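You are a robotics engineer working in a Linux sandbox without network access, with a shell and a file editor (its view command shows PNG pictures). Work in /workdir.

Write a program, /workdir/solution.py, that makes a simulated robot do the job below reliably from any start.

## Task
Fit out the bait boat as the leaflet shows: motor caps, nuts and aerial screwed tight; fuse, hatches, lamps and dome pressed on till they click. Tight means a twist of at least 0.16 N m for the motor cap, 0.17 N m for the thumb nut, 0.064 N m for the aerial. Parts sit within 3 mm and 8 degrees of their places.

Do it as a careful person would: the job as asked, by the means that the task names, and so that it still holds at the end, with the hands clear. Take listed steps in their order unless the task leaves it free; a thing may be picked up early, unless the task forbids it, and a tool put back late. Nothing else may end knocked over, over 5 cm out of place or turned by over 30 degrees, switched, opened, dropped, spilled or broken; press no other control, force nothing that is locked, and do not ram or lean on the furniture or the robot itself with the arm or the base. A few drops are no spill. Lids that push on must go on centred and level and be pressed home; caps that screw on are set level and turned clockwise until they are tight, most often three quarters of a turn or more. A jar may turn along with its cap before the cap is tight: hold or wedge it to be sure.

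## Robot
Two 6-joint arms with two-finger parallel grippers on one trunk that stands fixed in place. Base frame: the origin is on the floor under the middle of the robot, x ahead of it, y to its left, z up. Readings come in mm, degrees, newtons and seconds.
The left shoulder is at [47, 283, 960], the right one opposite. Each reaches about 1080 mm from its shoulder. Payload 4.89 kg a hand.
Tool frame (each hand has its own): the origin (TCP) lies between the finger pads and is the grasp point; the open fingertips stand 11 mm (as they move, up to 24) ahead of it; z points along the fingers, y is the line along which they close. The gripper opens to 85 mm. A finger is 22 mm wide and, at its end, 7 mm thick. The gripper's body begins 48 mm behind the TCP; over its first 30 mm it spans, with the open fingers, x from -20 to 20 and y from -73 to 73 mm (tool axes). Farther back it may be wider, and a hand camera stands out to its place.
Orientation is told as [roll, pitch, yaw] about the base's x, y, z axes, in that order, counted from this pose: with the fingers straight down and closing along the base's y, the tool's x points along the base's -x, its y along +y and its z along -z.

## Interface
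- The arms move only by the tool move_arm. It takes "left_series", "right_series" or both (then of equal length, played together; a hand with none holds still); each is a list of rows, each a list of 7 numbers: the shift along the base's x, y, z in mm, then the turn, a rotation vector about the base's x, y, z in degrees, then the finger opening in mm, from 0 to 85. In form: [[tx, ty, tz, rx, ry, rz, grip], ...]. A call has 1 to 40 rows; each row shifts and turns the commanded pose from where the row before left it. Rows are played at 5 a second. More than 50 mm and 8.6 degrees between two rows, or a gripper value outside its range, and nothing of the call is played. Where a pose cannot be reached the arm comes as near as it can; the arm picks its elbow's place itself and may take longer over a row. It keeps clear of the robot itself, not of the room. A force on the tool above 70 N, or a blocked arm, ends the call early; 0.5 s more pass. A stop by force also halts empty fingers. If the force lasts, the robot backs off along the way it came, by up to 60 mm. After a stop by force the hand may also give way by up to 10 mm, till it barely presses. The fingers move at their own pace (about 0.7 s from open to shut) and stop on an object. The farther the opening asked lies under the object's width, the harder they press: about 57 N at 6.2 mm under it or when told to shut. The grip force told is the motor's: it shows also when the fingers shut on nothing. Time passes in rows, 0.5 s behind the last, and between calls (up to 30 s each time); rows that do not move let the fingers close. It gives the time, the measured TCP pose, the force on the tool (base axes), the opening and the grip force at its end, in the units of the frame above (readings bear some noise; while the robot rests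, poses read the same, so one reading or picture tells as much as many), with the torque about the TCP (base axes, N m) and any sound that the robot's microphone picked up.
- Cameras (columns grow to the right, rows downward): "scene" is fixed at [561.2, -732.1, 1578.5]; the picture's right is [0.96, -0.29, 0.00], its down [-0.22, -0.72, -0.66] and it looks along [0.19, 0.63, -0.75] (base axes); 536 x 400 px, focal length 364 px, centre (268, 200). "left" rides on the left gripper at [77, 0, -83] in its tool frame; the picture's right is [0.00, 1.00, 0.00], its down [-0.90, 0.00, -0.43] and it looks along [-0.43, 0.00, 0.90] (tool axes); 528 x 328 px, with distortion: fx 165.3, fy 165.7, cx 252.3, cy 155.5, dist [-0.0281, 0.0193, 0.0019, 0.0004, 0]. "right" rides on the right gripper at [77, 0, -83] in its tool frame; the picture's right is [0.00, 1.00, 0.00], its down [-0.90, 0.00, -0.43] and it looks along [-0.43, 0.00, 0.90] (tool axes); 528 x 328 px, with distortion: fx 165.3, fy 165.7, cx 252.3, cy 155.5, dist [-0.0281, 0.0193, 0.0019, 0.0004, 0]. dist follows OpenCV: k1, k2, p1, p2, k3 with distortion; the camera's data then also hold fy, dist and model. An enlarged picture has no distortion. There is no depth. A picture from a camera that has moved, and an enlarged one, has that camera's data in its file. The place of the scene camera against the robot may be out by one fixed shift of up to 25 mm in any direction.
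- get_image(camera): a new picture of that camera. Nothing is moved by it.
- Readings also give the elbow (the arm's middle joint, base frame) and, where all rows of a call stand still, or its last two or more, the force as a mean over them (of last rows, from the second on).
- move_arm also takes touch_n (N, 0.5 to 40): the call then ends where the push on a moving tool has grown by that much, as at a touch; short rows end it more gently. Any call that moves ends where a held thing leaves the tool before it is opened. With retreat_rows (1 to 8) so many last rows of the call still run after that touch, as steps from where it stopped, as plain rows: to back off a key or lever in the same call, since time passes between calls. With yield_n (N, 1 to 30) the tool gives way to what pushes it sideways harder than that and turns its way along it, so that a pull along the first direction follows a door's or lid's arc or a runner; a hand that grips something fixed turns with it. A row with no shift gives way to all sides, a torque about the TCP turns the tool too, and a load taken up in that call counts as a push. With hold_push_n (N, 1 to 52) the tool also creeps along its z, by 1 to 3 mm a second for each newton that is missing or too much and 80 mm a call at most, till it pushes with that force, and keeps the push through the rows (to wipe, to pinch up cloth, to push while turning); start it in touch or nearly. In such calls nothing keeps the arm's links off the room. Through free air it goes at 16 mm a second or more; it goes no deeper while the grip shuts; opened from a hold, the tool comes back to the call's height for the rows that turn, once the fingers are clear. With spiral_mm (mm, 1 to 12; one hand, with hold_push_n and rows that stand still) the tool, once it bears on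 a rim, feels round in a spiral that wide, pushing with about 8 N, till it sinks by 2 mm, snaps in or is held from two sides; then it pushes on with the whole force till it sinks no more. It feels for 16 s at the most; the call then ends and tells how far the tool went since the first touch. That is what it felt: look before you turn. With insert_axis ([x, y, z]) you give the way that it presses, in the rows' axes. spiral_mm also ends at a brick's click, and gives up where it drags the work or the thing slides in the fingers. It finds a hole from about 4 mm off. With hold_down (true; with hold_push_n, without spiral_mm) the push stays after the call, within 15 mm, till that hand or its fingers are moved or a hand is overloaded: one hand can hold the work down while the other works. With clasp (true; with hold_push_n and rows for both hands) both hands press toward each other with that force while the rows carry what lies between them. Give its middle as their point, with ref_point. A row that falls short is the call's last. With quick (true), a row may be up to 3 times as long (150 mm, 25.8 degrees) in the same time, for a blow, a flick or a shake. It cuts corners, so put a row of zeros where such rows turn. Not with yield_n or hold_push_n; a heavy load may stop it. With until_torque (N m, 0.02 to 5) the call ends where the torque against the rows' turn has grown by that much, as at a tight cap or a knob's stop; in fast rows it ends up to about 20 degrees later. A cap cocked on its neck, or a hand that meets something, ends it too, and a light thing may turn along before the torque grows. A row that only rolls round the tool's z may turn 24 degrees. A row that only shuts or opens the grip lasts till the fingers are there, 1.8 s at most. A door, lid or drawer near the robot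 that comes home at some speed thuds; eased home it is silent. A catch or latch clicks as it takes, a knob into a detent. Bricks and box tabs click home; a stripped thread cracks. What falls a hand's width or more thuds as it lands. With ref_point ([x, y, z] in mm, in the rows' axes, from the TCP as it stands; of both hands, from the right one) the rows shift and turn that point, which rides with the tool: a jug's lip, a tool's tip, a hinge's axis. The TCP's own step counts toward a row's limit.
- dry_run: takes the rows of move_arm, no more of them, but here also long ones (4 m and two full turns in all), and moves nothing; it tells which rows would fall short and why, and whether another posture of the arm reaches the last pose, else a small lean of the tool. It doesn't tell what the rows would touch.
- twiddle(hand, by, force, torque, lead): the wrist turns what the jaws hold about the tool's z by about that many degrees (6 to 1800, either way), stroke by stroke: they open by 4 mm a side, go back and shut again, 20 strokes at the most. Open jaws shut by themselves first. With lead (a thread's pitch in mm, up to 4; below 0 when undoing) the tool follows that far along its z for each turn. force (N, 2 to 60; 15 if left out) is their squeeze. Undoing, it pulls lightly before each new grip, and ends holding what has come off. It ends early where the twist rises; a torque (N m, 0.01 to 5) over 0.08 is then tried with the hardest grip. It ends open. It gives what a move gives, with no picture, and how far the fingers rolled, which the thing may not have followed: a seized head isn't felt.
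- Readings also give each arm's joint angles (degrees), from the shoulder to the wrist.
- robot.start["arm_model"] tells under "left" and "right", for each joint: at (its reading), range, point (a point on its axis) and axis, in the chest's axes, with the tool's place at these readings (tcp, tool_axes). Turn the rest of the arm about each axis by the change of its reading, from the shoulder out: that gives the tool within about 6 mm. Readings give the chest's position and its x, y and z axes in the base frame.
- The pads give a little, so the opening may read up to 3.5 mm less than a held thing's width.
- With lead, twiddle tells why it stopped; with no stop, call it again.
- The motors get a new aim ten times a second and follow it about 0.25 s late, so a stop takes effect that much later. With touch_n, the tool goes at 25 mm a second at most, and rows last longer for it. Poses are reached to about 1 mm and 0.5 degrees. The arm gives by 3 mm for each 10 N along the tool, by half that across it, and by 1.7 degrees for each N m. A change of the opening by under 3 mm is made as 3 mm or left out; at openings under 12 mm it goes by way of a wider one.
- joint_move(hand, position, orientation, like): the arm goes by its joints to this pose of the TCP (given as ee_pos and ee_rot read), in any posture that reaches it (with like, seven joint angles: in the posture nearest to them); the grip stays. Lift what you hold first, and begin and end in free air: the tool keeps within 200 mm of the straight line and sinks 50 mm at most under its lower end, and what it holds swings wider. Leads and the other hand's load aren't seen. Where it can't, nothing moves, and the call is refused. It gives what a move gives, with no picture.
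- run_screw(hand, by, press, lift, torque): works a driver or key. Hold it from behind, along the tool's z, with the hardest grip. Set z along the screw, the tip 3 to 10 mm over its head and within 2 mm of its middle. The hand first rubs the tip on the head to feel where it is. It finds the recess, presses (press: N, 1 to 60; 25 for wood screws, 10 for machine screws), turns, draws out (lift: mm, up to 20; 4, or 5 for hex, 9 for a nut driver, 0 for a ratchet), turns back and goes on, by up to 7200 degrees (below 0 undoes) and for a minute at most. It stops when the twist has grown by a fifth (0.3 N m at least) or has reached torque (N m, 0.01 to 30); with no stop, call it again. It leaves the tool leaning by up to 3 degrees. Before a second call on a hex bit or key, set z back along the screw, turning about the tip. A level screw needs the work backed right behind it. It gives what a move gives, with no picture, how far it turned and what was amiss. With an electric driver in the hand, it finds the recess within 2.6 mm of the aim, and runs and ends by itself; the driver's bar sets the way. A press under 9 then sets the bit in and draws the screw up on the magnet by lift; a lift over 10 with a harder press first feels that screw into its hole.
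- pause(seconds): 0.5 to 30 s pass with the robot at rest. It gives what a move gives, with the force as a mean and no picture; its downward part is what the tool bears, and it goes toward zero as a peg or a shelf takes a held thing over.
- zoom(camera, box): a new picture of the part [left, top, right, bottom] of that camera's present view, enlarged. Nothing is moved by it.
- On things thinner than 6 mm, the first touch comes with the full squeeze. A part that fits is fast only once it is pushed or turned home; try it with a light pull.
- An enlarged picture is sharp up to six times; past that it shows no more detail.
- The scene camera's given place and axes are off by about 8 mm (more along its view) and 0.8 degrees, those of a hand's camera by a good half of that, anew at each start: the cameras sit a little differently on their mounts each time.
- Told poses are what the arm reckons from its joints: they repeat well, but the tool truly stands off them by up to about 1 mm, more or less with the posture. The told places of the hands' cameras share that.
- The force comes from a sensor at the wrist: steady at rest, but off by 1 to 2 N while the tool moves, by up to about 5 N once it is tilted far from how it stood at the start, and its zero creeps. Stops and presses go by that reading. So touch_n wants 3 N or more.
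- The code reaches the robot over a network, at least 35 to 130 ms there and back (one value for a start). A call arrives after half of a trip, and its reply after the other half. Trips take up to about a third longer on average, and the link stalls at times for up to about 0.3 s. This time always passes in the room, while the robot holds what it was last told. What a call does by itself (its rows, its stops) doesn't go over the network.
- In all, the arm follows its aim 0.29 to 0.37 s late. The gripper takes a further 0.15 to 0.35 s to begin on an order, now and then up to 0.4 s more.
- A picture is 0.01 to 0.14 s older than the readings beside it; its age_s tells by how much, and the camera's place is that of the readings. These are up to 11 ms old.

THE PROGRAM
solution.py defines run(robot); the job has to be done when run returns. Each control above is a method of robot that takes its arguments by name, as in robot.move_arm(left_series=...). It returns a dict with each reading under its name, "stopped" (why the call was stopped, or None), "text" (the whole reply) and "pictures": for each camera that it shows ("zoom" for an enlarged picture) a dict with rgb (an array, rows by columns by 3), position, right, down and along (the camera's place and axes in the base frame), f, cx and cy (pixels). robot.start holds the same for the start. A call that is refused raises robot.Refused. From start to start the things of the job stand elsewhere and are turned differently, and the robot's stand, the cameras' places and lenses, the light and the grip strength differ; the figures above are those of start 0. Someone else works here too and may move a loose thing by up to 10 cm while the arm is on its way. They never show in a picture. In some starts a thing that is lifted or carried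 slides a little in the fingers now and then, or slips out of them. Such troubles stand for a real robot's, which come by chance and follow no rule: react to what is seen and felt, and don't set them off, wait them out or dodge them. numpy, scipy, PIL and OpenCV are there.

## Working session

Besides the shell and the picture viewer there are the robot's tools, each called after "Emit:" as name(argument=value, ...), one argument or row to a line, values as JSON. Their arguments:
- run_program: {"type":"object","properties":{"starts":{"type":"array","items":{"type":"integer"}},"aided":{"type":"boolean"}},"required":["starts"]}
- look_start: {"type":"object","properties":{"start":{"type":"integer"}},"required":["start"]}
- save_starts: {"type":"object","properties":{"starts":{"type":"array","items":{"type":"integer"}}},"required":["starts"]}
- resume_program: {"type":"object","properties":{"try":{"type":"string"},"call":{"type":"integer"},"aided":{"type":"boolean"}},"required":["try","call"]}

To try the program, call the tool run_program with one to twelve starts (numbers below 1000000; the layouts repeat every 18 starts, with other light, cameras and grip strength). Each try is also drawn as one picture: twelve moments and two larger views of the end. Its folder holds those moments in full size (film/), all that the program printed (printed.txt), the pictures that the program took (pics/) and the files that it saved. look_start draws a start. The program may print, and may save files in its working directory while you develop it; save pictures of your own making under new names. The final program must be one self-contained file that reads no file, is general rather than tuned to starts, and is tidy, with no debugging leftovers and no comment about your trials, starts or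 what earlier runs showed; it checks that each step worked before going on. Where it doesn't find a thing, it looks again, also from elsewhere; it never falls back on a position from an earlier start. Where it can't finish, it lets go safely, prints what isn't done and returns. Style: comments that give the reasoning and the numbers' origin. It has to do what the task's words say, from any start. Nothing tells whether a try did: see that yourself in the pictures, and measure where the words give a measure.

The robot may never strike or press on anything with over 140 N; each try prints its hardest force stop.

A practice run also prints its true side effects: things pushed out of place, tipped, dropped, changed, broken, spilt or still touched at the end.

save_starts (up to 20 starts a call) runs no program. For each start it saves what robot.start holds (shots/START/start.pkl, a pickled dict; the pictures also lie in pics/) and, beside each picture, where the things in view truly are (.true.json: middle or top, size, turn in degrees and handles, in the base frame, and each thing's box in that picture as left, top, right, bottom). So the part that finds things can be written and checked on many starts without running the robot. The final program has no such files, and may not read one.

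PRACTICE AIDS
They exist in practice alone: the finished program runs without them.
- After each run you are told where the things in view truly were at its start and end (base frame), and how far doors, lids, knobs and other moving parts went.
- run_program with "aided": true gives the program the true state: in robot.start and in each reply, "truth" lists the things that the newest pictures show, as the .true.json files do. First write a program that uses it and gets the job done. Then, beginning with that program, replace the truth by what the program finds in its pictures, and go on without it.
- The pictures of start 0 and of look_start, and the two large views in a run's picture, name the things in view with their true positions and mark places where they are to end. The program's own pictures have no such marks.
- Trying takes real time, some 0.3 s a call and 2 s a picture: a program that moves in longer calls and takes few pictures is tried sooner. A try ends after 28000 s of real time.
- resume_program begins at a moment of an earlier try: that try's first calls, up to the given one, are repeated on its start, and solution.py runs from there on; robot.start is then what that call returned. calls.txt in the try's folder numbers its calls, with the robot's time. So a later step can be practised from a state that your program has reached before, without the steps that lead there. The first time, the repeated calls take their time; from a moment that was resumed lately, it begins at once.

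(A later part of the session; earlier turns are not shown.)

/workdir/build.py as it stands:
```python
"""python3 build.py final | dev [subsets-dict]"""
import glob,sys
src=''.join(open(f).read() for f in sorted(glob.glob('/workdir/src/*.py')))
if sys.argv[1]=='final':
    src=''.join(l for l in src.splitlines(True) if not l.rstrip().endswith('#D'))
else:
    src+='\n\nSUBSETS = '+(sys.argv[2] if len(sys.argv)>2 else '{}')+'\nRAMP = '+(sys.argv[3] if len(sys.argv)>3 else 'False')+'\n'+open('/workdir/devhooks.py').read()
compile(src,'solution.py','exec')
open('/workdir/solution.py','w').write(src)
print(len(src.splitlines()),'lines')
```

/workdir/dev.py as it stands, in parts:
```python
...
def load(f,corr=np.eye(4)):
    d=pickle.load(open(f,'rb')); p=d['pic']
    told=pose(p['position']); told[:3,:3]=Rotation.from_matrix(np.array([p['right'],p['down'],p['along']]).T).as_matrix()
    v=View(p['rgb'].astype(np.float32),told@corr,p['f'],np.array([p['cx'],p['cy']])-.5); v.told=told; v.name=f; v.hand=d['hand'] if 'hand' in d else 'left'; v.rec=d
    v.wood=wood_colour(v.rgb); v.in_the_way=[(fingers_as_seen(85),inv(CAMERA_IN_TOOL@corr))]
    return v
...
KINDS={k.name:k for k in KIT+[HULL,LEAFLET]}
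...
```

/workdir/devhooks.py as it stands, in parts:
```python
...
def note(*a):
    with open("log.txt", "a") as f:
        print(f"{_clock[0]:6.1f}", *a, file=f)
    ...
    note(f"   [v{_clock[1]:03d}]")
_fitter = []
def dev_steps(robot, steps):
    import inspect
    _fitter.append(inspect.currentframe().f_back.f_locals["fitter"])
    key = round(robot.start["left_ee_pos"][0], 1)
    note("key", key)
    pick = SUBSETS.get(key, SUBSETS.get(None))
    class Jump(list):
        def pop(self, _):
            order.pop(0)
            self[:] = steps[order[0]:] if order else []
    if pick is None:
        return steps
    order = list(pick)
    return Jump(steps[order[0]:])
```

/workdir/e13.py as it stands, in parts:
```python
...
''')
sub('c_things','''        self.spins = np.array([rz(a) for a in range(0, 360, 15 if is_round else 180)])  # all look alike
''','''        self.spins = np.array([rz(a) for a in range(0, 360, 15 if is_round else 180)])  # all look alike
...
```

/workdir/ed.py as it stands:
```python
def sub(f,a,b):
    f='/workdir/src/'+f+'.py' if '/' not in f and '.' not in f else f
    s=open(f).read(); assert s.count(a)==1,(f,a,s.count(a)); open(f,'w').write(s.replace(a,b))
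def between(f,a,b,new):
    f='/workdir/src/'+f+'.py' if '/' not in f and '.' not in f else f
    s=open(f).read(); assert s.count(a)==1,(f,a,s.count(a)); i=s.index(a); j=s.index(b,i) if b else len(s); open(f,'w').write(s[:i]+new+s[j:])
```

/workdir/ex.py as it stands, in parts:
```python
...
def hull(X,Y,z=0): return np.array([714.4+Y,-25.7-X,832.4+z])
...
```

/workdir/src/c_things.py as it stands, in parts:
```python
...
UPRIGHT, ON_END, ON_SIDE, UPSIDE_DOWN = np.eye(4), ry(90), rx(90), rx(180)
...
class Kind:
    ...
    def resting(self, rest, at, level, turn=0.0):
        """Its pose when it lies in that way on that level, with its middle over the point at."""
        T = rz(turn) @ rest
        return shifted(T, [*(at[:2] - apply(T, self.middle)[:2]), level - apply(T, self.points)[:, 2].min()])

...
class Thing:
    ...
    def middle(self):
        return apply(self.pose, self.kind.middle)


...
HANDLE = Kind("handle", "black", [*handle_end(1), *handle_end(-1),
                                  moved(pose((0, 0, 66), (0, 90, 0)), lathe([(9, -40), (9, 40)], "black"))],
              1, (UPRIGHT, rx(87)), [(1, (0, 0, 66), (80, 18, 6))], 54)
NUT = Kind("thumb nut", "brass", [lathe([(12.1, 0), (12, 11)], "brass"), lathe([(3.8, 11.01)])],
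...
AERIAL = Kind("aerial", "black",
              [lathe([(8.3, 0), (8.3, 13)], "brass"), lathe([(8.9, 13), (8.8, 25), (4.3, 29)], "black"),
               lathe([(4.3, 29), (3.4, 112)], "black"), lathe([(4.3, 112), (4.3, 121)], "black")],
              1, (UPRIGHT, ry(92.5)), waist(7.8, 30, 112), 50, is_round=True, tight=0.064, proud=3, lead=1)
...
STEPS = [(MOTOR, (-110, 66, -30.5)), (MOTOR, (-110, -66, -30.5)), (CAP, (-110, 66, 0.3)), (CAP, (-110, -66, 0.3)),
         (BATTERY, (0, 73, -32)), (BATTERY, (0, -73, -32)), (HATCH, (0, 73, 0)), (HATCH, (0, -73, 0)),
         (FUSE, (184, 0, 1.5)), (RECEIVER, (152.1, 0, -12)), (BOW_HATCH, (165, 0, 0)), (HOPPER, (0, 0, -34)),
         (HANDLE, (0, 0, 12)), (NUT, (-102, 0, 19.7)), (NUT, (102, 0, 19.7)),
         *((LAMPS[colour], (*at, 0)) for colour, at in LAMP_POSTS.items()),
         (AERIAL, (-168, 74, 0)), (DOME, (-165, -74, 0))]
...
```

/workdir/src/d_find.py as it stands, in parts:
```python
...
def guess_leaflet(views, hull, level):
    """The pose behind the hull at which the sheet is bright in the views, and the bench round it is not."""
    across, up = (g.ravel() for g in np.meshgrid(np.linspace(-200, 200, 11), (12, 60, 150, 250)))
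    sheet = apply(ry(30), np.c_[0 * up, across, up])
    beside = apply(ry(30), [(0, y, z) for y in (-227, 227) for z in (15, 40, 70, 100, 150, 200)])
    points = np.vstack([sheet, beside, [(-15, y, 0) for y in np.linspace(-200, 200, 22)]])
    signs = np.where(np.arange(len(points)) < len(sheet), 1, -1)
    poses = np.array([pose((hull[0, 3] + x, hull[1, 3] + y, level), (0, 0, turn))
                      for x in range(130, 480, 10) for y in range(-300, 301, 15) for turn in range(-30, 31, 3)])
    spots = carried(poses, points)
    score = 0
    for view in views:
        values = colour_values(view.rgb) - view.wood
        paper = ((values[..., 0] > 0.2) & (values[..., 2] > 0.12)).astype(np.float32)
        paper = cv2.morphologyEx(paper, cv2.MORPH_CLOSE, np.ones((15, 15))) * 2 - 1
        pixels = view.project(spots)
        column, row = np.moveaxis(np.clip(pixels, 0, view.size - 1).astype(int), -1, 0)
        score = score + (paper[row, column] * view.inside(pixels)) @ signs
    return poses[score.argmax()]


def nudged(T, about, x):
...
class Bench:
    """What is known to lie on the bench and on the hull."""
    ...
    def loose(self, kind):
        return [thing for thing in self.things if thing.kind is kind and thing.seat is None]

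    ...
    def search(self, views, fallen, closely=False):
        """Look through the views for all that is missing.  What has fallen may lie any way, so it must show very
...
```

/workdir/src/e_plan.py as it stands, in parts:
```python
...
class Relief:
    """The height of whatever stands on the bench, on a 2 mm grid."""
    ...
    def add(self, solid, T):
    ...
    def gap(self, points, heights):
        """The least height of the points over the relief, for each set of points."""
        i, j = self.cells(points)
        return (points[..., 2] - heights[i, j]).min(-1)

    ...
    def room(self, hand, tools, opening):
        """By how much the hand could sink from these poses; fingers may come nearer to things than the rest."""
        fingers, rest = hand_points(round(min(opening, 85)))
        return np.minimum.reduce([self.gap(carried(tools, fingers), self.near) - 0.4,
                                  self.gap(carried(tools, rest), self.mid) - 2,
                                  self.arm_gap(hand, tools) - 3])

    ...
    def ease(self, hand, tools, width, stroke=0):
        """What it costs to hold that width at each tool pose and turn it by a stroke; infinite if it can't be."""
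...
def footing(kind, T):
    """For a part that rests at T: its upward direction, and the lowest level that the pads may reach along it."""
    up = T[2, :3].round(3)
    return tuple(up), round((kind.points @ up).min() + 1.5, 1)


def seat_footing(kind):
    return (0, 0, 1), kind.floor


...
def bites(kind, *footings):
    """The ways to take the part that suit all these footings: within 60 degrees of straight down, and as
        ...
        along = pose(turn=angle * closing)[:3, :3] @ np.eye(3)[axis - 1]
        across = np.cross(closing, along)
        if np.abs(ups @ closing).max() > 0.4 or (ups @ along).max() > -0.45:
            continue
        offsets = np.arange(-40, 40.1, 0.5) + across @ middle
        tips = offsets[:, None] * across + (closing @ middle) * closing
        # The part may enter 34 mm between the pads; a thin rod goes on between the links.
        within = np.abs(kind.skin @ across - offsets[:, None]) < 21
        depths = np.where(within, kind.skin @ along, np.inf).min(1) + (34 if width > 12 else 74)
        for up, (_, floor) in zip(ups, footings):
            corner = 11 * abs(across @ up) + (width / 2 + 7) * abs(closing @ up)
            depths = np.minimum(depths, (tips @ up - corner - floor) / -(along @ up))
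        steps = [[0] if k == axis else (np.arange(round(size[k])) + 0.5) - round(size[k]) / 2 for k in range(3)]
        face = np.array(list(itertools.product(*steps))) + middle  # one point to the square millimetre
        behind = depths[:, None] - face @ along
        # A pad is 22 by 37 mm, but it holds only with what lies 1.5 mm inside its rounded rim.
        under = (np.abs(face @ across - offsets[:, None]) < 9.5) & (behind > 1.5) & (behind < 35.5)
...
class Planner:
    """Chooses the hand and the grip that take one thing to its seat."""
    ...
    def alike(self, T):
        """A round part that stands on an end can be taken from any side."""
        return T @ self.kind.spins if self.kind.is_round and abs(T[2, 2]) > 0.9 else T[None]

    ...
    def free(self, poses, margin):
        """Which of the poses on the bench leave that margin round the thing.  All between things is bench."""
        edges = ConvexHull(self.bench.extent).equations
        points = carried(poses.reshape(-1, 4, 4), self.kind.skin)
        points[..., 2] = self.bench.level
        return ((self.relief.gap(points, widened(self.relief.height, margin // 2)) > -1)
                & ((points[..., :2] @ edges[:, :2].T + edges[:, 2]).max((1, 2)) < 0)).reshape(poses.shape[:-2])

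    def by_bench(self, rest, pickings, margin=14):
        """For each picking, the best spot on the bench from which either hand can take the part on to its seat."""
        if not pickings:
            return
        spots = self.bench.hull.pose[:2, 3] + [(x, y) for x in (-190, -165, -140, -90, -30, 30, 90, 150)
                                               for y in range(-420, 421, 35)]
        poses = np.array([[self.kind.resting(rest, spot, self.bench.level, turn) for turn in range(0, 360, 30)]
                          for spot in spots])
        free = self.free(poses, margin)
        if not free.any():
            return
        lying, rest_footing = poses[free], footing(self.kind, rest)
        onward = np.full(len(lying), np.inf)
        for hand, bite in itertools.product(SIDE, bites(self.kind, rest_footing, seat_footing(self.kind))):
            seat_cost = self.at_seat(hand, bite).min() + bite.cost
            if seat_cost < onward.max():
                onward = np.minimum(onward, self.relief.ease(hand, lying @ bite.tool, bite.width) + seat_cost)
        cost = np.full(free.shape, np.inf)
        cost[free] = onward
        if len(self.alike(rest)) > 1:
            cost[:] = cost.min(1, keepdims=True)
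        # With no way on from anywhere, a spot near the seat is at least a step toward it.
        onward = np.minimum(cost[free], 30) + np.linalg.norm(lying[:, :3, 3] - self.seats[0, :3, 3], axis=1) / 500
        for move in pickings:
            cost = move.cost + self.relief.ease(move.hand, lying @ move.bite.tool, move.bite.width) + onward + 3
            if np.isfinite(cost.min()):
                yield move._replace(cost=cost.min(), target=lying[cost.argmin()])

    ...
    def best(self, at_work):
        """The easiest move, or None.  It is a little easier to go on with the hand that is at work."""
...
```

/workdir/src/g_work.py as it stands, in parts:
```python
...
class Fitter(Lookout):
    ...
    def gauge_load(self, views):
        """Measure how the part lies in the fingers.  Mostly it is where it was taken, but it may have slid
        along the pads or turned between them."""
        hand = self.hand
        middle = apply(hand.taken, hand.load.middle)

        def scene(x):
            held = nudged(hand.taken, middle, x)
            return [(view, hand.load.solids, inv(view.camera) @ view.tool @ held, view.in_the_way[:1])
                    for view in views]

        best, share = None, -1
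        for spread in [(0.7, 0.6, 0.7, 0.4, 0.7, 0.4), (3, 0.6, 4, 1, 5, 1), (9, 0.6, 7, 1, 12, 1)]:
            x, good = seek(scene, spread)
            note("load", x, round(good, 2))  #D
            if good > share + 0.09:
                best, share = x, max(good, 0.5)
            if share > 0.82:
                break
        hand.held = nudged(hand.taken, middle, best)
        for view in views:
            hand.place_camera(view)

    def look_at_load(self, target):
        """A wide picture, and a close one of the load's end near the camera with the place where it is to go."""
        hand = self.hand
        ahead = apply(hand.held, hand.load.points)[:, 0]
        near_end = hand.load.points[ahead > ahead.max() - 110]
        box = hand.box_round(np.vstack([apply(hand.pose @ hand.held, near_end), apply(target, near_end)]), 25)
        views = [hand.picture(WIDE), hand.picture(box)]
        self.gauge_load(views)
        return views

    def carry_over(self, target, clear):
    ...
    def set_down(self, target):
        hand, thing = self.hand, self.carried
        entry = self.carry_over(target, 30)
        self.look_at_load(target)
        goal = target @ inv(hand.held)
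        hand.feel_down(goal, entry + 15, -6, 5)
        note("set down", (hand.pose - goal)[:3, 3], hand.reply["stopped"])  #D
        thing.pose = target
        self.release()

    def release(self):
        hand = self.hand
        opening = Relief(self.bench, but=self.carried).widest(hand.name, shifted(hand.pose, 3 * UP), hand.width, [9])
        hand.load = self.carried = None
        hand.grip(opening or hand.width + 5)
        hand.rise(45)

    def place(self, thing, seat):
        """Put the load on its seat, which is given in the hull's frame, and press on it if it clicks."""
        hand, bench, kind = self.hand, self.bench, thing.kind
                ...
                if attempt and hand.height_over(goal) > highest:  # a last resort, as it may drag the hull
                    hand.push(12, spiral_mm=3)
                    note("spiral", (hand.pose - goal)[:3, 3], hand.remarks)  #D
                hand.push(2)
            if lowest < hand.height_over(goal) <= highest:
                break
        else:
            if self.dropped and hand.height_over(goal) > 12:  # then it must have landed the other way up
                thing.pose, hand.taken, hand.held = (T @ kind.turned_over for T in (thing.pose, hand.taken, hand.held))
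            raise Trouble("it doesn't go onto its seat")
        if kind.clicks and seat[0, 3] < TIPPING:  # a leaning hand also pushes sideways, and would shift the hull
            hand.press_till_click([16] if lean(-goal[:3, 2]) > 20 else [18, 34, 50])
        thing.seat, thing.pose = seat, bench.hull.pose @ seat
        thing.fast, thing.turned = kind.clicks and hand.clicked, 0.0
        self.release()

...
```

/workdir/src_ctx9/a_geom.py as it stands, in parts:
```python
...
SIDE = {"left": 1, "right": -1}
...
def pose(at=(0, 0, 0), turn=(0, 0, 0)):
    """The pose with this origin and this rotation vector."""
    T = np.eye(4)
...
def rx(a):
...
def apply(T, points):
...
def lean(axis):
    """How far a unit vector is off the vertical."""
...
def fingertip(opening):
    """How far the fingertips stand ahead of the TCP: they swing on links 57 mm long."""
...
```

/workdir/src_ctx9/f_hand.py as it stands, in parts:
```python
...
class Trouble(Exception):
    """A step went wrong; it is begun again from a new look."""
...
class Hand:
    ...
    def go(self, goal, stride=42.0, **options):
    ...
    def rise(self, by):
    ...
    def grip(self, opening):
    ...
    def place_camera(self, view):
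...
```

```bash
cd /workdir && cat > e15.py <<'EOF'
from ed import *
sub('g_work','''        along the pads or turned between them."""''','''        along the pads or turned between them.  Returns the share of its outline that is seen there."""''')
sub('g_work','''        for view in views:
            hand.place_camera(view)

    def look_at_load(self, target):''','''        for view in views:
            hand.place_camera(view)
        return share

    def turn_over(self):
        """Take it that the load has been the other way up all along."""
        hand, thing = self.hand, self.carried
        thing.pose, hand.taken, hand.held = (T @ hand.load.turned_over for T in (thing.pose, hand.taken, hand.held))

    def look_at_load(self, target):''')
sub('g_work','''        self.gauge_load(views)
        return views
''','''        share = self.gauge_load(views)
        if self.dropped and share < 0.75:
            self.turn_over()
            if self.gauge_load(views) > share + 0.2:
                raise Trouble("it has landed the other way up")
            self.turn_over()
            self.gauge_load(views)
        return views
''')
sub('g_work','''                thing.pose, hand.taken, hand.held = (T @ kind.turned_over for T in (thing.pose, hand.taken, hand.held))
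''','''                self.turn_over()
''')
s=open('devhooks.py').read()
s=s.replace('''    note("key", key)
''','''    note("key", key)
    if key in BLIND:
        plain = Bench.has_moved
        Bench.has_moved = lambda *a: note("verdict", plain(*a))
''').replace('_fitter = []\n','_fitter = []\nBLIND = [625.0]\n')
open('devhooks.py','w').write(s)
EOF
python3 e15.py; python3 build.py dev; (timeout 560 python3 mock.py 6 slip=1,4,8,14,19,23,27 > o1.txt 2>&1; tail -20 o1.txt; grep -n "found\|looking\|MOVE\|TROUBLE" mockrun/log.txt | awk '$2>320' | cut -c1-170)
```

```text
2214 lines
motor: the motor slipped out of the fingers
motor cap: the motor cap slipped out of the fingers
battery: the battery slipped out of the fingers
battery: it has landed the other way up
fuse: the fuse slipped out of the fingers
handle: the handle slipped out of the fingers
handle: the handle slipped out of the fingers
handle: the handle slipped out of the fingers
Stopped: the handle could not be fitted.  Not fitted: handle, thumb nut, thumb nut, white lamp, green lamp, red lamp, aerial, dome.
sim 965 real 93 pictures 151
218: 330.7 TROUBLE battery the battery slipped out of the fingers
219: 332.3 looking for ['battery'] at [748.8  421.4  741.72]
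221: 340.2 found battery [754.89 425.33 758.72] [ 0.  1. -0.] [0.66 1.  ]
222: 340.2 MOVE battery left cost 22.9 to bench lean 45 45 [754.89 425.33 758.72]
234: 366.0 MOVE battery right cost 9.7 to seat lean 45 45 [500.65 270.67 784.22]
249: 392.8 TROUBLE battery it has landed the other way up
254: 404.2 MOVE battery left cost 15.4 to bench lean 30 60 [500.49 271.07 784.22]
269: 428.9 MOVE battery left cost 0.4 to seat lean 0 0 [500.65 235.67 767.77]
286: 448.7 MOVE battery hatch right cost 0.4 to seat lean 0 0 [ 715.35 -328.64  754.22]
308: 480.6 MOVE battery hatch left cost 18.0 to bench lean 10 10 [830.98 151.34 754.22]
322: 511.3 MOVE battery hatch left cost 0.4 to seat lean 0 0 [635.57 305.65 754.22]
341: 538.3 MOVE fuse right cost 13.6 to seat lean 30 60 [ 555.09 -502.3   746.17]
348: 557.1 TROUBLE fuse the fuse slipped out of the fingers
349: 558.7 looking for ['fuse'] at [ 533.7  -507.4   741.72]
356: 561.8 found fuse [ 560.89 -498.27  755.82] [-0.  1.  0.] [0.48 0.86]
357: 561.8 MOVE fuse right cost 10.2 to seat lean 45 45 [ 560.89 -498.27  755.82]
389: 623.6 MOVE receiver right cost 0.3 to seat lean 0 0 [ 825.26 -210.43  757.72]
409: 654.1 MOVE bow hatch right cost 0.8 to seat lean 0 0 [ 630.97 -289.15  754.72]
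437: 712.5 MOVE hopper right cost 1.3 to seat lean 0 0 [ 490.9  -137.28  769.77]
455: 730.7 MOVE handle right cost 0.3 to seat lean 0 0 [495.7   62.12 779.22]
463: 739.0 TROUBLE handle the handle slipped out of the fingers
464: 740.6 looking for ['handle'] at [496.    62.4  741.72]
467: 744.1 found handle [501.88  65.91 755.66] [-0.    1.    0.05] [0.49 0.96]
468: 744.1 MOVE handle right cost 42.3 to bench lean 20 20 [501.88  65.91 755.66]
480: 766.1 MOVE handle right cost 39.4 to bench lean 0 0 [475.55  25.69 755.66]
492: 781.7 MOVE handle right cost 39.4 to bench lean 0 0 [475.55  25.69 755.66]
504: 796.5 MOVE handle right cost 39.4 to bench lean 0 0 [475.55  25.69 755.66]
512: 806.0 TROUBLE handle the handle slipped out of the fingers
513: 807.6 looking for ['handle'] at [447.6   20.8  741.72]
517: 811.1 found handle [481.58  29.72 755.66] [-0.    1.    0.05] [0.68 0.97]
518: 811.1 MOVE handle right cost 40.1 to bench lean 0 0 [481.58  29.72 755.66]
530: 831.1 MOVE handle right cost 39.4 to bench lean 0 0 [500.55 -79.31 755.66]
542: 850.3 MOVE handle right cost 39.4 to bench lean 0 0 [475.55  25.69 755.66]
554: 865.1 MOVE handle right cost 39.4 to bench lean 0 0 [475.55  25.69 755.66]
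562: 874.6 TROUBLE handle the handle slipped out of the fingers
563: 876.2 looking for ['handle'] at [447.5   20.6  741.72]
567: 880.3 found handle [481.55  29.67 755.66] [-0.    1.    0.05] [0.68 0.97]
568: 880.3 MOVE handle right cost 40.1 to bench lean 0 0 [481.55  29.67 755.66]
578: 900.3 MOVE handle right cost 39.4 to bench lean 0 0 [500.55 -79.31 755.66]
589: 914.7 MOVE handle right cost 39.4 to bench lean 0 0 [500.55 -79.31 755.66]
600: 929.5 MOVE handle right cost 39.4 to bench lean 0 0 [500.55 -79.31 755.66]
611: 944.3 MOVE handle right cost 39.4 to bench lean 0 0 [500.55 -79.31 755.66]
```

```bash
cd /workdir && cat t34.py
```

```text
"""planner soak: t34.py VARIANTS [layouts]"""
import os; os.environ['OMP_NUM_THREADS']='1'; os.environ['OPENBLAS_NUM_THREADS']='1'
exec(open('/workdir/dev.py').read())
import time,multiprocessing as mp
cv2.setNumThreads(1)
L=pickle.load(open('layouts.pkl','rb'))
tl=lambda T:int(round(lean(-T[:3,2])))
def one(a):
    st,seed=a; rng=np.random.default_rng(seed*100+st)
    B=Bench(L[st][0][1]@pose((*rng.normal(0,2,2),0),(0,0,rng.normal(0,.8)))); B.things+=[Thing(KINDS[n],T.copy()) for n,T in L[st][1:]]
    B.search([],False); out=[]; work='left'; bad=False
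    for kind,at in STEPS:
        if not B.loose(kind): continue
        txt=kind.name+':'
        if kind in (MOTOR,BATTERY):
            rest=STEPS[STEPS.index((kind,at)):]
            for k,(k2,a2) in enumerate(rest):
                for t in B.loose(k2):
                  for _ in range(3):
                    m=way_out(B,t,pose(a2),rest[:k])
                    if not m: break
                    out.append(f'[OUT@{kind.name} {k2.name} {"SLIDE" if m.bite is None else "~"*int(m.bite.cost>=5)}{m.hand[0]}{tl(m.pick)} {m.cost:.0f} {m.target[:2,3].round()}]'); t.pose=m.target
        if seed and kind is not AERIAL and rng.random()<.5:
            t=B.loose(kind)[0]; R=Relief(B,t)
            for _ in range(100):
                a=rng.uniform(0,6.28); d=rng.uniform(40,100)*np.array([np.cos(a),np.sin(a),0]); T=nudged(t.pose,t.middle,np.r_[d,0,0,rng.uniform(-20,20)])
                P=apply(T,kind.skin); P[:,2]=B.level
                if R.gap(P,R.wide)>-1 and P[:,0].min()>440 and P[:,0].max()<1020 and np.abs(P[:,1]).max()<640: t.pose=T; txt+='*'; break
        for k in range(4):
            ms=[(Planner(B,t,pose(at)).best(work),t) for t in B.loose(kind)]; ms=[m for m in ms if m[0]]
            if not ms:
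                t=B.loose(kind)[0]; txt+=f'NONE{t.middle[:2].round()}'; bad=True; break
            m,t=min(ms,key=lambda m:m[0].cost); work=m.hand
            if m.bite is None: txt+='SLIDE>'; t.pose=m.target; continue
            txt+='~'*int(m.bite.cost>=5)+f'{m.hand[0]}{tl(m.pick)}/{tl(m.target@m.bite.tool)}({m.cost:.0f})'; t.pose=m.target
            if m.to_seat: break
            txt+='>'
        else: bad=True; txt+='LOOP'
        t.seat=pose(at); t.pose=B.hull.pose@t.seat
        if kind.tight:
            g=screw_grip(B,t,work); work=g[1]
            if not np.isfinite(g[0]) or g[4]<75: txt+=f' SCREW{g[4]}/{g[0]:.0f}'; bad=True
        if kind.clicks and not np.isfinite(min(pressing_pose(B,h,apply(t.pose,kind.top)+kind.proud*UP)[0] for h in SIDE)): txt+=' NOPRESS'; bad=True
        if 'N' in txt or 'O' in txt or 'S' in txt or (not seed and ('>' in txt or m.cost>(13 if 'lamp' in txt or 'fuse' in txt else 4))): out.append(txt)
    return f'{st}/{seed} '+' '.join(out) if out else None
if __name__=='__main__':
    jobs=[(st,s) for s in range(*eval(sys.argv[1])) for st in ([int(a) for a in sys.argv[2:]] or sorted(L))]
    for r in mp.Pool(os.cpu_count()).imap(one,jobs):
        if r: print(r,flush=True)
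```

```bash
cd /workdir && cat > t65.py <<'EOF'
"""fallen soak: t65.py layouts kinds"""
import os; os.environ['OMP_NUM_THREADS']='1'; os.environ['OPENBLAS_NUM_THREADS']='1'
exec(open('/workdir/dev.py').read())
import time,multiprocessing as mp
cv2.setNumThreads(1)
L=pickle.load(open('layouts.pkl','rb'))
tl=lambda T:int(round(lean(-T[:3,2])))
only=sys.argv[2].split(',') if len(sys.argv)>2 else None
def one(st):
    rng=np.random.default_rng(st)
    B=Bench(L[st][0][1]); B.things+=[Thing(KINDS[n],T.copy()) for n,T in L[st][1:]]
    B.search([],False); out=[]; done=set()
    for kind,at in STEPS:
        if not B.loose(kind): continue
        t=B.loose(kind)[0]; T0=t.pose
        if kind.name.split()[-1] not in done and (not only or kind.name in only):
          done.add(kind.name.split()[-1])
          for ri,rest in enumerate(kind.rests):
            if ri==0 and kind is not AERIAL: continue
            R=Relief(B,t)
            for _ in range(200):
                T=kind.resting(rest,apply(T0,kind.middle)+rng.normal(0,25,3),B.level,rng.uniform(0,360))
                P=apply(T,kind.skin); P[:,2]=B.level
                if R.gap(P,R.near)>-1: break
            else: continue
            t.pose=T; txt=''; ok=False
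            for k in range(6):
                m=Planner(B,t,pose(at)).best('left')
                if not m: txt+=f'NONE{t.middle[:2].round()}'; break
                if m.bite is None: txt+='SLIDE>'; t.pose=m.target; continue
                txt+='~'*int(m.bite.cost>=5)+f'{m.hand[0]}{tl(m.pick)}/{tl(m.target@m.bite.tool)}>'; t.pose=m.target
                if m.to_seat: ok=True; break
            out.append((kind.name,ri,ok,st,txt))
        t.seat=pose(at); t.pose=B.hull.pose@t.seat
    return out
if __name__=='__main__':
    res=collections.defaultdict(list)
    for r in mp.Pool(2).imap(one,eval(sys.argv[1])):
        for k,ri,ok,st,txt in r: res[k,ri].append((ok,st,txt))
    for k,v in res.items(): print(k,f'{sum(a for a,_,_ in v)}/{len(v)}',[t for a,_,t in v if a][:2],[(s,t[:50]) for a,s,t in v if not a][:3])
EOF
time timeout 570 python3 t65.py "range(0,18,3)"
```

```text
('motor', 1) 6/6 ['l30/60>', 'l0/0>l45/45>'] []
('motor', 2) 6/6 ['l45/45>r45/45>', 'l45/45>l45/45>'] []
('motor cap', 1) 6/6 ['l45/45>', 'l45/45>'] []
('motor cap', 2) 6/6 ['l45/45>l45/45>', 'l45/45>l45/45>'] []
('battery', 1) 5/6 ['l30/60>l45/45>', 'l45/45>l45/45>'] [(3, 'l0/0>l0/0>l0/0>l0/0>l0/0>l0/0>')]
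('battery', 2) 6/6 ['l45/45>', 'l45/45>'] []
('battery', 3) 6/6 ['l45/45>l45/45>', 'l45/45>l45/45>'] []
('battery hatch', 1) 4/6 ['l45/45>l45/45>', 'r45/45>l45/45>'] [(0, 'l0/0>l0/0>l0/0>l0/0>l0/0>l0/0>'), (6, 'l0/0>l0/0>l0/0>l0/0>l0/0>l0/0>')]
('battery hatch', 2) 6/6 ['l45/45>', 'l45/45>'] []
('battery hatch', 3) 3/6 ['l45/45>l45/45>', 'r45/45>r45/45>'] [(0, '~l0/0>~l0/0>~l0/0>~l0/0>~l0/0>~l0/0>'), (6, '~l0/0>~l0/0>~l0/0>~l0/0>~l0/0>~l0/0>'), (12, '~r0/0>~r0/0>~r0/0>~r0/0>~r0/0>~r0/0>')]
('fuse', 1) 6/6 ['l30/60>', 'l30/60>'] []
('fuse', 2) 5/6 ['l45/45>r45/45>', 'r30/60>r45/45>'] [(12, '~l10/10>~l10/10>~l10/10>~l10/10>~l10/10>~l10/10>')]
('receiver', 1) 6/6 ['r30/60>l45/45>', 'r0/0>r45/45>r45/45>'] []
('receiver', 2) 6/6 ['r45/45>', 'r30/60>'] []
('receiver', 3) 5/6 ['r45/45>l45/45>', '~r0/0>r45/45>r45/45>'] [(6, '~r0/0>~l0/0>~l0/0>~l0/0>~l0/0>~l0/0>')]
('hopper', 1) 4/5 ['l0/0>l30/60>l45/45>', 'r30/60>l45/45>'] [(6, 'l0/0>l0/0>l0/0>l0/0>l0/0>l0/0>')]
('hopper', 2) 5/5 ['l0/0>l45/45>', 'r45/45>'] []
('hopper', 3) 3/5 ['~l0/0>l30/60>r45/45>', 'l45/45>l45/45>'] [(3, '~l0/0>~l0/0>~l0/0>~l0/0>~l0/0>~l0/0>'), (6, '~l0/0>~l0/0>~l0/0>~l0/0>~l0/0>~l0/0>')]
('handle', 1) 0/6 [] [(0, '~l0/0>~l0/0>~l0/0>~l0/0>~l0/0>~l0/0>'), (3, '~l0/0>~l0/0>~l0/0>~l0/0>~l0/0>~l0/0>'), (6, '~l0/0>~l0/0>~l0/0>~l0/0>~l0/0>~l0/0>')]
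('thumb nut', 1) 6/6 ['~l10/10>l30/60>', 'l0/0>l30/60>'] []
('white lamp', 1) 6/6 ['l0/0>', 'r15/15>'] []
('aerial', 0) 5/5 ['l15/15>', 'l15/15>'] []
('aerial', 1) 5/5 ['r47/45>l0/0>', 'r47/45>'] []
('dome', 1) 6/6 ['~r33/33>l45/45>', '~r20/20>l45/45>'] []
('dome', 2) 4/6 ['l45/45>l45/45>', 'l45/45>l45/45>'] [(0, 'NONE[1027.    5.]'), (3, 'NONE[1023.    4.]')]
real	2m50.201s
user	4m43.943s
sys	0m20.068s
```

```bash
cd /workdir && cat > e16.py <<'EOF'
from ed import *
sub('c_things','''              1, (UPRIGHT, rx(87)), [(1, (0, 0, 66), (80, 18, 6))], 54)''','''              1, (UPRIGHT, rx(87)),  # by its bar; toppled, by a post
              [(1, (0, 0, 66), (80, 18, 6)), *((0, (x, 0, 27), (9.4, 6, 26)) for x in (-65, 65))], 54)''')
sub('e_plan','(34 if width > 12 else 74)','(34 if kind.size[axis] > 20 else 74)')
sub('e_plan','''        cost = np.full(free.shape, np.inf)
        cost[free] = onward
        if len(self.alike(rest)) > 1:
            cost[:] = cost.min(1, keepdims=True)
        # With no way on from anywhere, a spot near the seat is at least a step toward it.
        onward = np.minimum(cost[free], 30) + np.linalg.norm(lying[:, :3, 3] - self.seats[0, :3, 3], axis=1) / 500
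''','''        if np.isinf(onward).all():  # then it needs room to be tipped once more
            for other in (footing(self.kind, other) for other in self.kind.rests):
                if bites(self.kind, other, seat_footing(self.kind)) and np.dot(other[0], rest_footing[0]) < 0.5:
                    for hand, bite in itertools.product(SIDE, bites(self.kind, rest_footing, other)):
                        onward = np.minimum(onward, self.relief.ease(hand, lying @ bite.tool, bite.width) + 20)
        cost = np.full(free.shape, np.inf)
        cost[free] = onward
        if len(self.alike(rest)) > 1:
            cost[:] = cost.min(1, keepdims=True)
        # With no way on from anywhere, a spot near the seat is at least a step toward it.
        onward = np.minimum(cost[free], 40) + np.linalg.norm(lying[:, :3, 3] - self.seats[0, :3, 3], axis=1) / 500
''')
sub('g_work','''        thing.pose = target
        self.release()

    def release(self):
        hand = self.hand
''','''        thing.pose = target
        self.release(back_out=Relief(self.bench).room(hand.name, hand.pose[None], hand.width + 9)[0] < -8)

    def release(self, back_out=False):
        """Let go and rise; fingers that reach under the thing first back out along themselves."""
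        hand = self.hand
''')
sub('g_work','''        hand.grip(opening or hand.width + 5)
        hand.rise(45)
''','''        hand.grip(opening or hand.width + 5)
        if back_out:
            hand.go(hand.aim @ pose((0, 0, -30)), 10, touch_n=10)
        hand.rise(45)
''')
EOF
python3 e16.py; python3 - <<'EOF'
from dev import *
for f in [(footing(HANDLE,rx(87)),footing(HANDLE,UPRIGHT)),(footing(HANDLE,UPRIGHT),)*2,(footing(HANDLE,UPRIGHT),seat_footing(HANDLE)),(footing(HANDLE,rx(87)),)*2]:
    print(f)
    for b in bites(HANDLE,*f)[::2]: print('  ',b.width,round(b.cost,1),b.tool[:3,2],apply(b.tool,(0,0,fingertip(b.width))))
EOF
time timeout 570 python3 t65.py "range(0,18,3)" "battery,battery hatch,fuse,receiver,hopper,handle,bow hatch"
```

```text
(((np.float64(0.0), np.float64(0.999), np.float64(0.052)), np.float64(-10.5)), ((np.float64(0.0), np.float64(0.0), np.float64(1.0)), np.float64(1.5)))
   9.4 0.0 [ 0.   -0.87 -0.5 ] [-65.    -6.74  23.69]
   9.4 0.0 [ 0.   -0.71 -0.71] [-65.    -4.11  18.65]
   9.4 1.7 [ 0.   -0.5  -0.87] [-65.     4.51  13.81]
   9.4 0.0 [ 0.   -0.87 -0.5 ] [65.   -6.74 23.69]
   9.4 0.0 [ 0.   -0.71 -0.71] [65.   -4.11 18.65]
   9.4 1.7 [ 0.   -0.5  -0.87] [65.    4.51 13.81]
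(((np.float64(0.0), np.float64(0.0), np.float64(1.0)), np.float64(1.5)), ((np.float64(0.0), np.float64(0.0), np.float64(1.0)), np.float64(1.5)))
   18 1.4 [ 0.87  0.   -0.5 ] [-9.11  0.   60.29]
   18 0.0 [ 0.71  0.   -0.71] [ 3.2   0.   60.68]
   18 0.0 [ 0.5   0.   -0.87] [ 7.78  0.   52.52]
   18 0.0 [ 0.26  0.   -0.97] [ 5.2  0.  46.6]
   18 0.0 [ 0.  0. -1.] [ 0.5   0.   40.46]
   18 0.0 [-0.26  0.   -0.97] [-5.49  0.   45.49]
   18 0.0 [-0.5   0.   -0.87] [-6.67  0.   54.45]
   18 0.0 [-0.71  0.   -0.71] [-6.48  0.   59.52]
   18 1.3 [-0.87  0.   -0.5 ] [-9.78  0.   69.59]
   9.4 0.0 [ 0.   -0.87 -0.5 ] [-65.   -14.72  18.5 ]
   9.4 0.0 [ 0.   -0.71 -0.71] [-65.    -6.96  16.5 ]
   9.4 1.7 [ 0.   -0.5  -0.87] [-65.     4.51  13.81]
   9.4 1.7 [ 0.    0.5  -0.87] [-65.    -4.09   9.09]
   9.4 0.0 [ 0.    0.71 -0.71] [-65.     6.57  16.89]
   9.4 0.0 [ 0.    0.87 -0.5 ] [-65.    14.72  18.5 ]
   9.4 0.0 [ 0.   -0.87 -0.5 ] [ 65.   -14.72  18.5 ]
   9.4 0.0 [ 0.   -0.71 -0.71] [65.   -6.96 16.5 ]
   9.4 1.7 [ 0.   -0.5  -0.87] [65.    4.51 13.81]
   9.4 1.7 [ 0.    0.5  -0.87] [65.   -4.09  9.09]
   9.4 0.0 [ 0.    0.71 -0.71] [65.    6.57 16.89]
   9.4 0.0 [ 0.    0.87 -0.5 ] [65.   14.72 18.5 ]
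(((np.float64(0.0), np.float64(0.0), np.float64(1.0)), np.float64(1.5)), ((0, 0, 1), 54))
   18 1.7 [ 0.87  0.   -0.5 ] [-7.11  0.   63.76]
   18 0.1 [ 0.71  0.   -0.71] [ 4.22  0.   61.78]
   18 0.0 [ 0.5   0.   -0.87] [ 4.33  0.   59.5 ]
   18 0.0 [ 0.26  0.   -0.97] [ 2.45  0.   56.85]
   18 0.0 [ 0.  0. -1.] [ 0.5  0.  54. ]
   18 0.0 [-0.26  0.   -0.97] [-2.45  0.   56.85]
   18 0.0 [-0.5   0.   -0.87] [-4.33  0.   59.5 ]
   18 0.0 [-0.71  0.   -0.71] [-7.05  0.   61.78]
   18 1.3 [-0.87  0.   -0.5 ] [-9.78  0.   69.59]
(((np.float64(0.0), np.float64(0.999), np.float64(0.052)), np.float64(-10.5)), ((np.float64(0.0), np.float64(0.999), np.float64(0.052)), np.float64(-10.5)))
   9.4 0.6 [ 0.   -0.5   0.87] [-65.    -2.31  31.  ]
   9.4 0.2 [ 0.   -0.71  0.71] [-65.    -3.98  31.68]
   9.4 0.0 [ 0.   -0.87  0.5 ] [-65.    -6.17  31.71]
   9.4 0.0 [ 0.   -0.97  0.26] [-65.    -8.64  29.31]
   9.4 0.0 [ 0. -1.  0.] [-65.   -11.37  27.5 ]
   9.4 0.0 [ 0.   -0.97 -0.26] [-65.    -9.49  24.46]
   9.4 0.0 [ 0.   -0.87 -0.5 ] [-65.    -6.68  22.57]
   9.4 0.0 [ 0.   -0.71 -0.71] [-65.    -4.11  18.65]
   9.4 2.2 [ 0.   -0.5  -0.87] [-65.     4.51  13.81]
   9.4 0.6 [ 0.   -0.5   0.87] [65.   -2.31 31.  ]
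   9.4 0.2 [ 0.   -0.71  0.71] [65.   -3.98 31.68]
   9.4 0.0 [ 0.   -0.87  0.5 ] [65.   -6.17 31.71]
   9.4 0.0 [ 0.   -0.97  0.26] [65.   -8.64 29.31]
   9.4 0.0 [ 0. -1.  0.] [ 65.   -11.37  27.5 ]
   9.4 0.0 [ 0.   -0.97 -0.26] [65.   -9.49 24.46]
   9.4 0.0 [ 0.   -0.87 -0.5 ] [65.   -6.68 22.57]
   9.4 0.0 [ 0.   -0.71 -0.71] [65.   -4.11 18.65]
   9.4 2.2 [ 0.   -0.5  -0.87] [65.    4.51 13.81]
('battery', 1) 6/6 ['l45/45>l45/45>', 'l45/45>l45/45>'] []
('battery', 2) 6/6 ['l45/45>l15/15>', 'l0/0>l45/45>'] []
('battery', 3) 6/6 ['l45/45>l45/45>', '~l0/0>l45/45>l45/45>'] []
('battery hatch', 1) 6/6 ['l30/60>l45/45>', 'l30/60>l45/45>'] []
('battery hatch', 2) 6/6 ['l45/45>', 'r45/45>'] []
('battery hatch', 3) 6/6 ['~l0/0>l45/45>l45/45>', 'l45/45>l45/45>'] []
('fuse', 1) 6/6 ['r45/45>', 'l0/0>r45/45>'] []
('fuse', 2) 6/6 ['r30/60>l45/45>', 'l45/45>l45/45>'] []
('receiver', 1) 6/6 ['r30/60>r0/0>', 'r45/45>r45/45>'] []
('receiver', 2) 6/6 ['r30/60>', 'r30/60>'] []
('receiver', 3) 4/6 ['r45/45>l45/45>', '~r0/0>r30/60>r45/45>'] [(6, '~r0/0>~l0/0>~l0/0>~l0/0>~l0/0>~l0/0>'), (15, '~r0/0>~l0/0>~l0/0>~l0/0>~l0/0>~l0/0>')]
('hopper', 1) 5/5 ['l0/0>l30/60>l45/45>', 'l0/0>l45/45>l45/45>'] []
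('hopper', 2) 5/5 ['l0/0>l45/45>', 'l45/45>'] []
('hopper', 3) 5/5 ['l45/45>l45/45>', 'l45/45>l45/45>'] []
('handle', 1) 6/6 ['l42/45>l0/0>', 'l42/45>l0/0>'] []
real	2m16.034s
user	4m5.154s
sys	0m17.491s
```

```bash
cd /workdir && python3 - <<'EOF'
from ed import *
sub('e_plan','bite.width) + 20)','bite.width) + 30)')
sub('e_plan','np.minimum(cost[free], 40)','np.minimum(cost[free], 50)')
EOF
time timeout 570 python3 t65.py "[1,4,6,8,11,15,16,17]"
```

```text
('motor', 1) 8/8 ['l30/60>', '~l10/10>l45/45>'] []
('motor', 2) 8/8 ['l45/45>l45/45>', '~l0/0>l45/45>l45/45>'] []
('motor cap', 1) 8/8 ['l45/45>', 'l30/60>'] []
('motor cap', 2) 8/8 ['l45/45>l45/45>', 'l45/45>l45/45>'] []
('battery', 1) 8/8 ['l45/45>l45/45>', 'l0/0>l45/45>l45/45>'] []
('battery', 2) 8/8 ['l30/60>l0/0>', 'l45/45>'] []
('battery', 3) 8/8 ['~l0/0>l45/45>l45/45>', 'l30/60>l45/45>'] []
('battery hatch', 1) 8/8 ['l0/0>l45/45>l45/45>', 'l45/45>l45/45>'] []
('battery hatch', 2) 8/8 ['l0/0>l45/45>', 'l45/45>'] []
('battery hatch', 3) 8/8 ['~l0/0>l45/45>l45/45>', '~l0/0>l45/45>r45/45>'] []
('fuse', 1) 8/8 ['r0/0>r45/45>', 'l45/45>'] []
('fuse', 2) 8/8 ['r45/45>r45/45>', 'l45/45>r45/45>'] []
('receiver', 1) 8/8 ['r45/45>r0/0>', '~l10/10>l45/45>l0/0>'] []
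('receiver', 2) 8/8 ['r45/45>', 'r45/45>'] []
('receiver', 3) 7/8 ['r45/45>r45/45>', '~r10/10>r45/45>l45/45>'] [(16, '~l0/0>~l0/0>~l0/0>~l0/0>~l0/0>~l0/0>')]
('hopper', 1) 8/8 ['l45/45>l45/45>', 'l0/0>l45/45>l45/45>'] []
('hopper', 2) 8/8 ['r45/45>', 'l0/0>l45/45>'] []
('hopper', 3) 8/8 ['l45/45>r45/45>', 'l45/45>l45/45>'] []
('handle', 1) 8/8 ['l42/45>l0/0>', 'l42/45>l0/0>'] []
('thumb nut', 1) 8/8 ['l30/60>', 'l30/60>'] []
('white lamp', 1) 8/8 ['r0/0>', 'r30/30>'] []
('aerial', 0) 8/8 ['r15/15>', 'l15/15>'] []
('aerial', 1) 8/8 ['r47/45>l0/0>', 'r47/45>'] []
('dome', 1) 8/8 ['~r10/10>l45/45>', 'l0/0>l45/45>'] []
('dome', 2) 8/8 ['~l10/10>l45/45>l45/45>', 'l45/45>l45/45>'] []
real	3m55.757s
user	7m8.166s
sys	0m29.133s
```

```bash
cd /workdir && time python3 t34.py 0,1 2>&1 | tail -40
```

```text
0/0 [OUT@motor dome SLIDEl26 10 [983. 240.]] fuse:r45/45(13) thumb nut:~l10/10(14)>r0/0(2) red lamp:r30/60(13) aerial:l30/30(8) dome:l15/15(4)
1/0 [OUT@motor dome r0 8 [552. 184.]] fuse:r0/0(16)>r45/45(13) red lamp:~r0/0(22)>r45/45(11) aerial:r15/15(4)
2/0 thumb nut:r15/15(5) white lamp:r15/15(16)>l45/45(11) aerial:r15/15(4) dome:r15/15(4)
3/0 fuse:r30/60(14) white lamp:r0/0(14)>r45/45(11) green lamp:~r0/0(22)>r45/45(11) aerial:l15/15(4) dome:r30/30(8)
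4/0 fuse:r30/60(14) aerial:l15/15(5) dome:l15/15(4)
5/0 fuse:r30/60(15) red lamp:r0/0(14)>r45/45(11) aerial:r15/15(4) dome:r15/15(6)
6/0 battery hatch:~l20/20(24)>l0/0(0) fuse:r30/60(14) white lamp:r0/0(14)>l45/45(11) aerial:r15/15(4)
7/0 fuse:r0/0(16)>r45/45(13) red lamp:r0/0(15)>r45/45(11) aerial:r15/15(4)
8/0 [OUT@motor thumb nut ~l10 14 [672. 225.]] fuse:l0/0(16)>l45/45(13) white lamp:r15/15(16)>l45/45(11) green lamp:r30/60(13) red lamp:r0/0(14)>r45/45(11) aerial:r15/15(5)
9/0 fuse:r0/0(16)>r45/45(13) white lamp:r30/60(14) green lamp:r0/0(14)>r45/45(11) red lamp:r0/0(15)>r45/45(11) aerial:l15/15(4)
10/0 fuse:r45/45(13) receiver:~r20/20(16)>r0/0(0) white lamp:r30/60(13) green lamp:~r10/10(24)>r45/45(11) red lamp:r0/0(14)>r45/45(11) aerial:l15/15(4)
11/0 battery hatch:~l10/10(13)>l0/0(0) hopper:r45/45(12) green lamp:r0/0(14)>r45/45(11) red lamp:r0/0(14)>r45/45(11)
12/0 red lamp:r0/0(14)>r45/45(11)
13/0 fuse:r0/0(16)>r45/45(13) aerial:r15/15(4)
14/0 fuse:r30/60(14) green lamp:r0/0(14)>r45/45(11) red lamp:r0/0(14)>r45/45(11)
15/0 [OUT@motor dome l0 7 [683. 309.]] fuse:r45/45(13) green lamp:r0/0(14)>r45/45(11) aerial:r15/15(5)
16/0 battery hatch:l30/30(5) fuse:r30/60(15) aerial:l15/15(5)
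17/0 fuse:~r0/0(22)>r45/45(13) hopper:r30/30(7) aerial:r15/15(5)
real	2m10.905s
user	4m14.025s
sys	0m2.946s
```

```bash
cd /workdir && python3 build.py dev && (timeout 560 python3 mock.py 6 slip=16 > o1.txt 2>&1; tail -20 o1.txt; grep -n "found\|MOVE\|TROUBLE" mockrun/log.txt | awk '$2>520' | cut -c1-170)
```

```text
2223 lines
thumb nut: the thumb nut slipped out of the fingers
sim 1000 real 87 pictures 122
320: 548.0 MOVE hopper right cost 1.3 to seat lean 0 0 [ 490.9  -137.28  769.77]
338: 566.2 MOVE handle right cost 0.3 to seat lean 0 0 [495.82  62.05 779.22]
354: 582.4 MOVE thumb nut right cost 1.5 to seat lean 0 0 [ 521.78 -249.45  747.22]
381: 653.4 MOVE thumb nut right cost 1.5 to seat lean 0 0 [ 596.81 -389.26  747.22]
387: 666.5 TROUBLE thumb nut the thumb nut slipped out of the fingers
392: 670.0 found thumb nut [ 602.85 -385.57  753.82] [-1. -0. -0.] [0.61 1.  ]
393: 670.0 MOVE thumb nut right cost 15.3 to seat lean 30 60 [ 602.85 -385.57  753.82]
422: 743.0 MOVE white lamp right cost 14.0 to bench lean 0 0 [ 533.05 -326.74  752.52]
434: 765.6 MOVE white lamp left cost 10.8 to seat lean 45 45 [575.5  270.54 752.52]
455: 810.8 MOVE green lamp right cost 11.5 to seat lean 30 60 [ 807.02 -290.32  752.52]
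480: 863.8 MOVE red lamp right cost 10.7 to seat lean 45 45 [ 843.11 -384.58  752.52]
501: 904.5 MOVE aerial right cost 4.0 to seat lean 15 15 [ 495.77 -430.33  802.22]
528: 963.3 MOVE dome left cost 2.2 to seat lean 0 0 [540.04 317.66 751.97]
```

```bash
cd /workdir && python3 build.py dev && wc -l solution.py && awk 'length>120' solution.py | head && ls
```

```text
2223 lines
2223 solution.py
            note("found", kind.name, thing.middle, thing.pose[2, :3], np.array(sorted((a, b) for a, b, _ in rated)[::-1][:3]).ravel())  #D
        self.remarks = [ln for ln in reply["text"].splitlines() if not ln.startswith(("time", "left_", "right_", "chest", "left joints", "right joints"))]  #D
                    note("WAY OUT", kind.name, move.hand, round(move.cost, 1), "slide" * (move.bite is None), thing.middle, move.target[:3, 3])  #D
             "lean", round(lean(-move.pick[:3, 2])), move.bite and round(lean(-(move.target @ move.bite.tool)[:3, 2])), thing.middle)  #D
            note("stroke", round(thing.turned), hand.opening, (hand.pose - tool)[:3, 3], f0, hand.reading("force") - unloaded, t0[2], hand.reading("torque"), hand.remarks)  #D
    _pickle.dump(dict(png=png, f=view.f, centre=view.centre, told=view.told, tool=view.tool, opening=view.opening, wood=view.wood,
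                      hand=hand.name, mount=hand.mount, load=hand.load and hand.load.name, held=hand.held, truth=hand.truth,
                      level=bench.level, extent=bench.extent, things=[(t.kind.name, t.pose, t.seat, t is _fitter[0].carried) for t in bench.things]),
__pycache__
base0.py
build.py
cal1.pkl
cal10.pkl
cal2.pkl
cal3.pkl
col10.pkl
dev.py
devhooks.py
e1.py
e10.py
e11.py
e12.py
e13.py
e14.py
e15.py
e16.py
e2.py
e3.py
e4.py
e5.py
e6.py
e7.py
e8.py
e9.py
ed.py
ex.py
found10.pkl
kin.py
layouts.pkl
lg.sh
mklay.py
mock.py
mock_15.txt
mock_8.txt
mocklog_15.txt
mocklog_8.txt
mockrun
mont.py
o1.txt
o2.txt
pairs.pkl
pics
runs
shots
soak1.txt
soak2.txt
solution.py
src
src_ctx4
src_ctx5
src_ctx7
src_ctx8
src_ctx9
src_soak
start0
sv.py
t1.py
t10.py
t11.py
t12.py
t13.py
t14.py
t15.py
t16.py
t17.py
t18.py
t19.py
t2.py
t20.py
t21.py
t22.py
t23.py
t24.py
t25.py
t26.py
t3.py
t30.py
t31.py
t32.py
t33.py
t34.py
t4.py
t40.py
t41.py
t42.py
t43.py
t44.py
t45.py
t46.py
t47.py
t48.py
t49.py
t5.py
t50.py
t51.py
t52.py
t53.py
t54.py
t55.py
t56.py
t57.py
t58.py
t59.py
t6.py
t60.py
t61.py
t62.py
t63.py
t64.py
t65.py
t7.py
t8.py
t9.py
v
```

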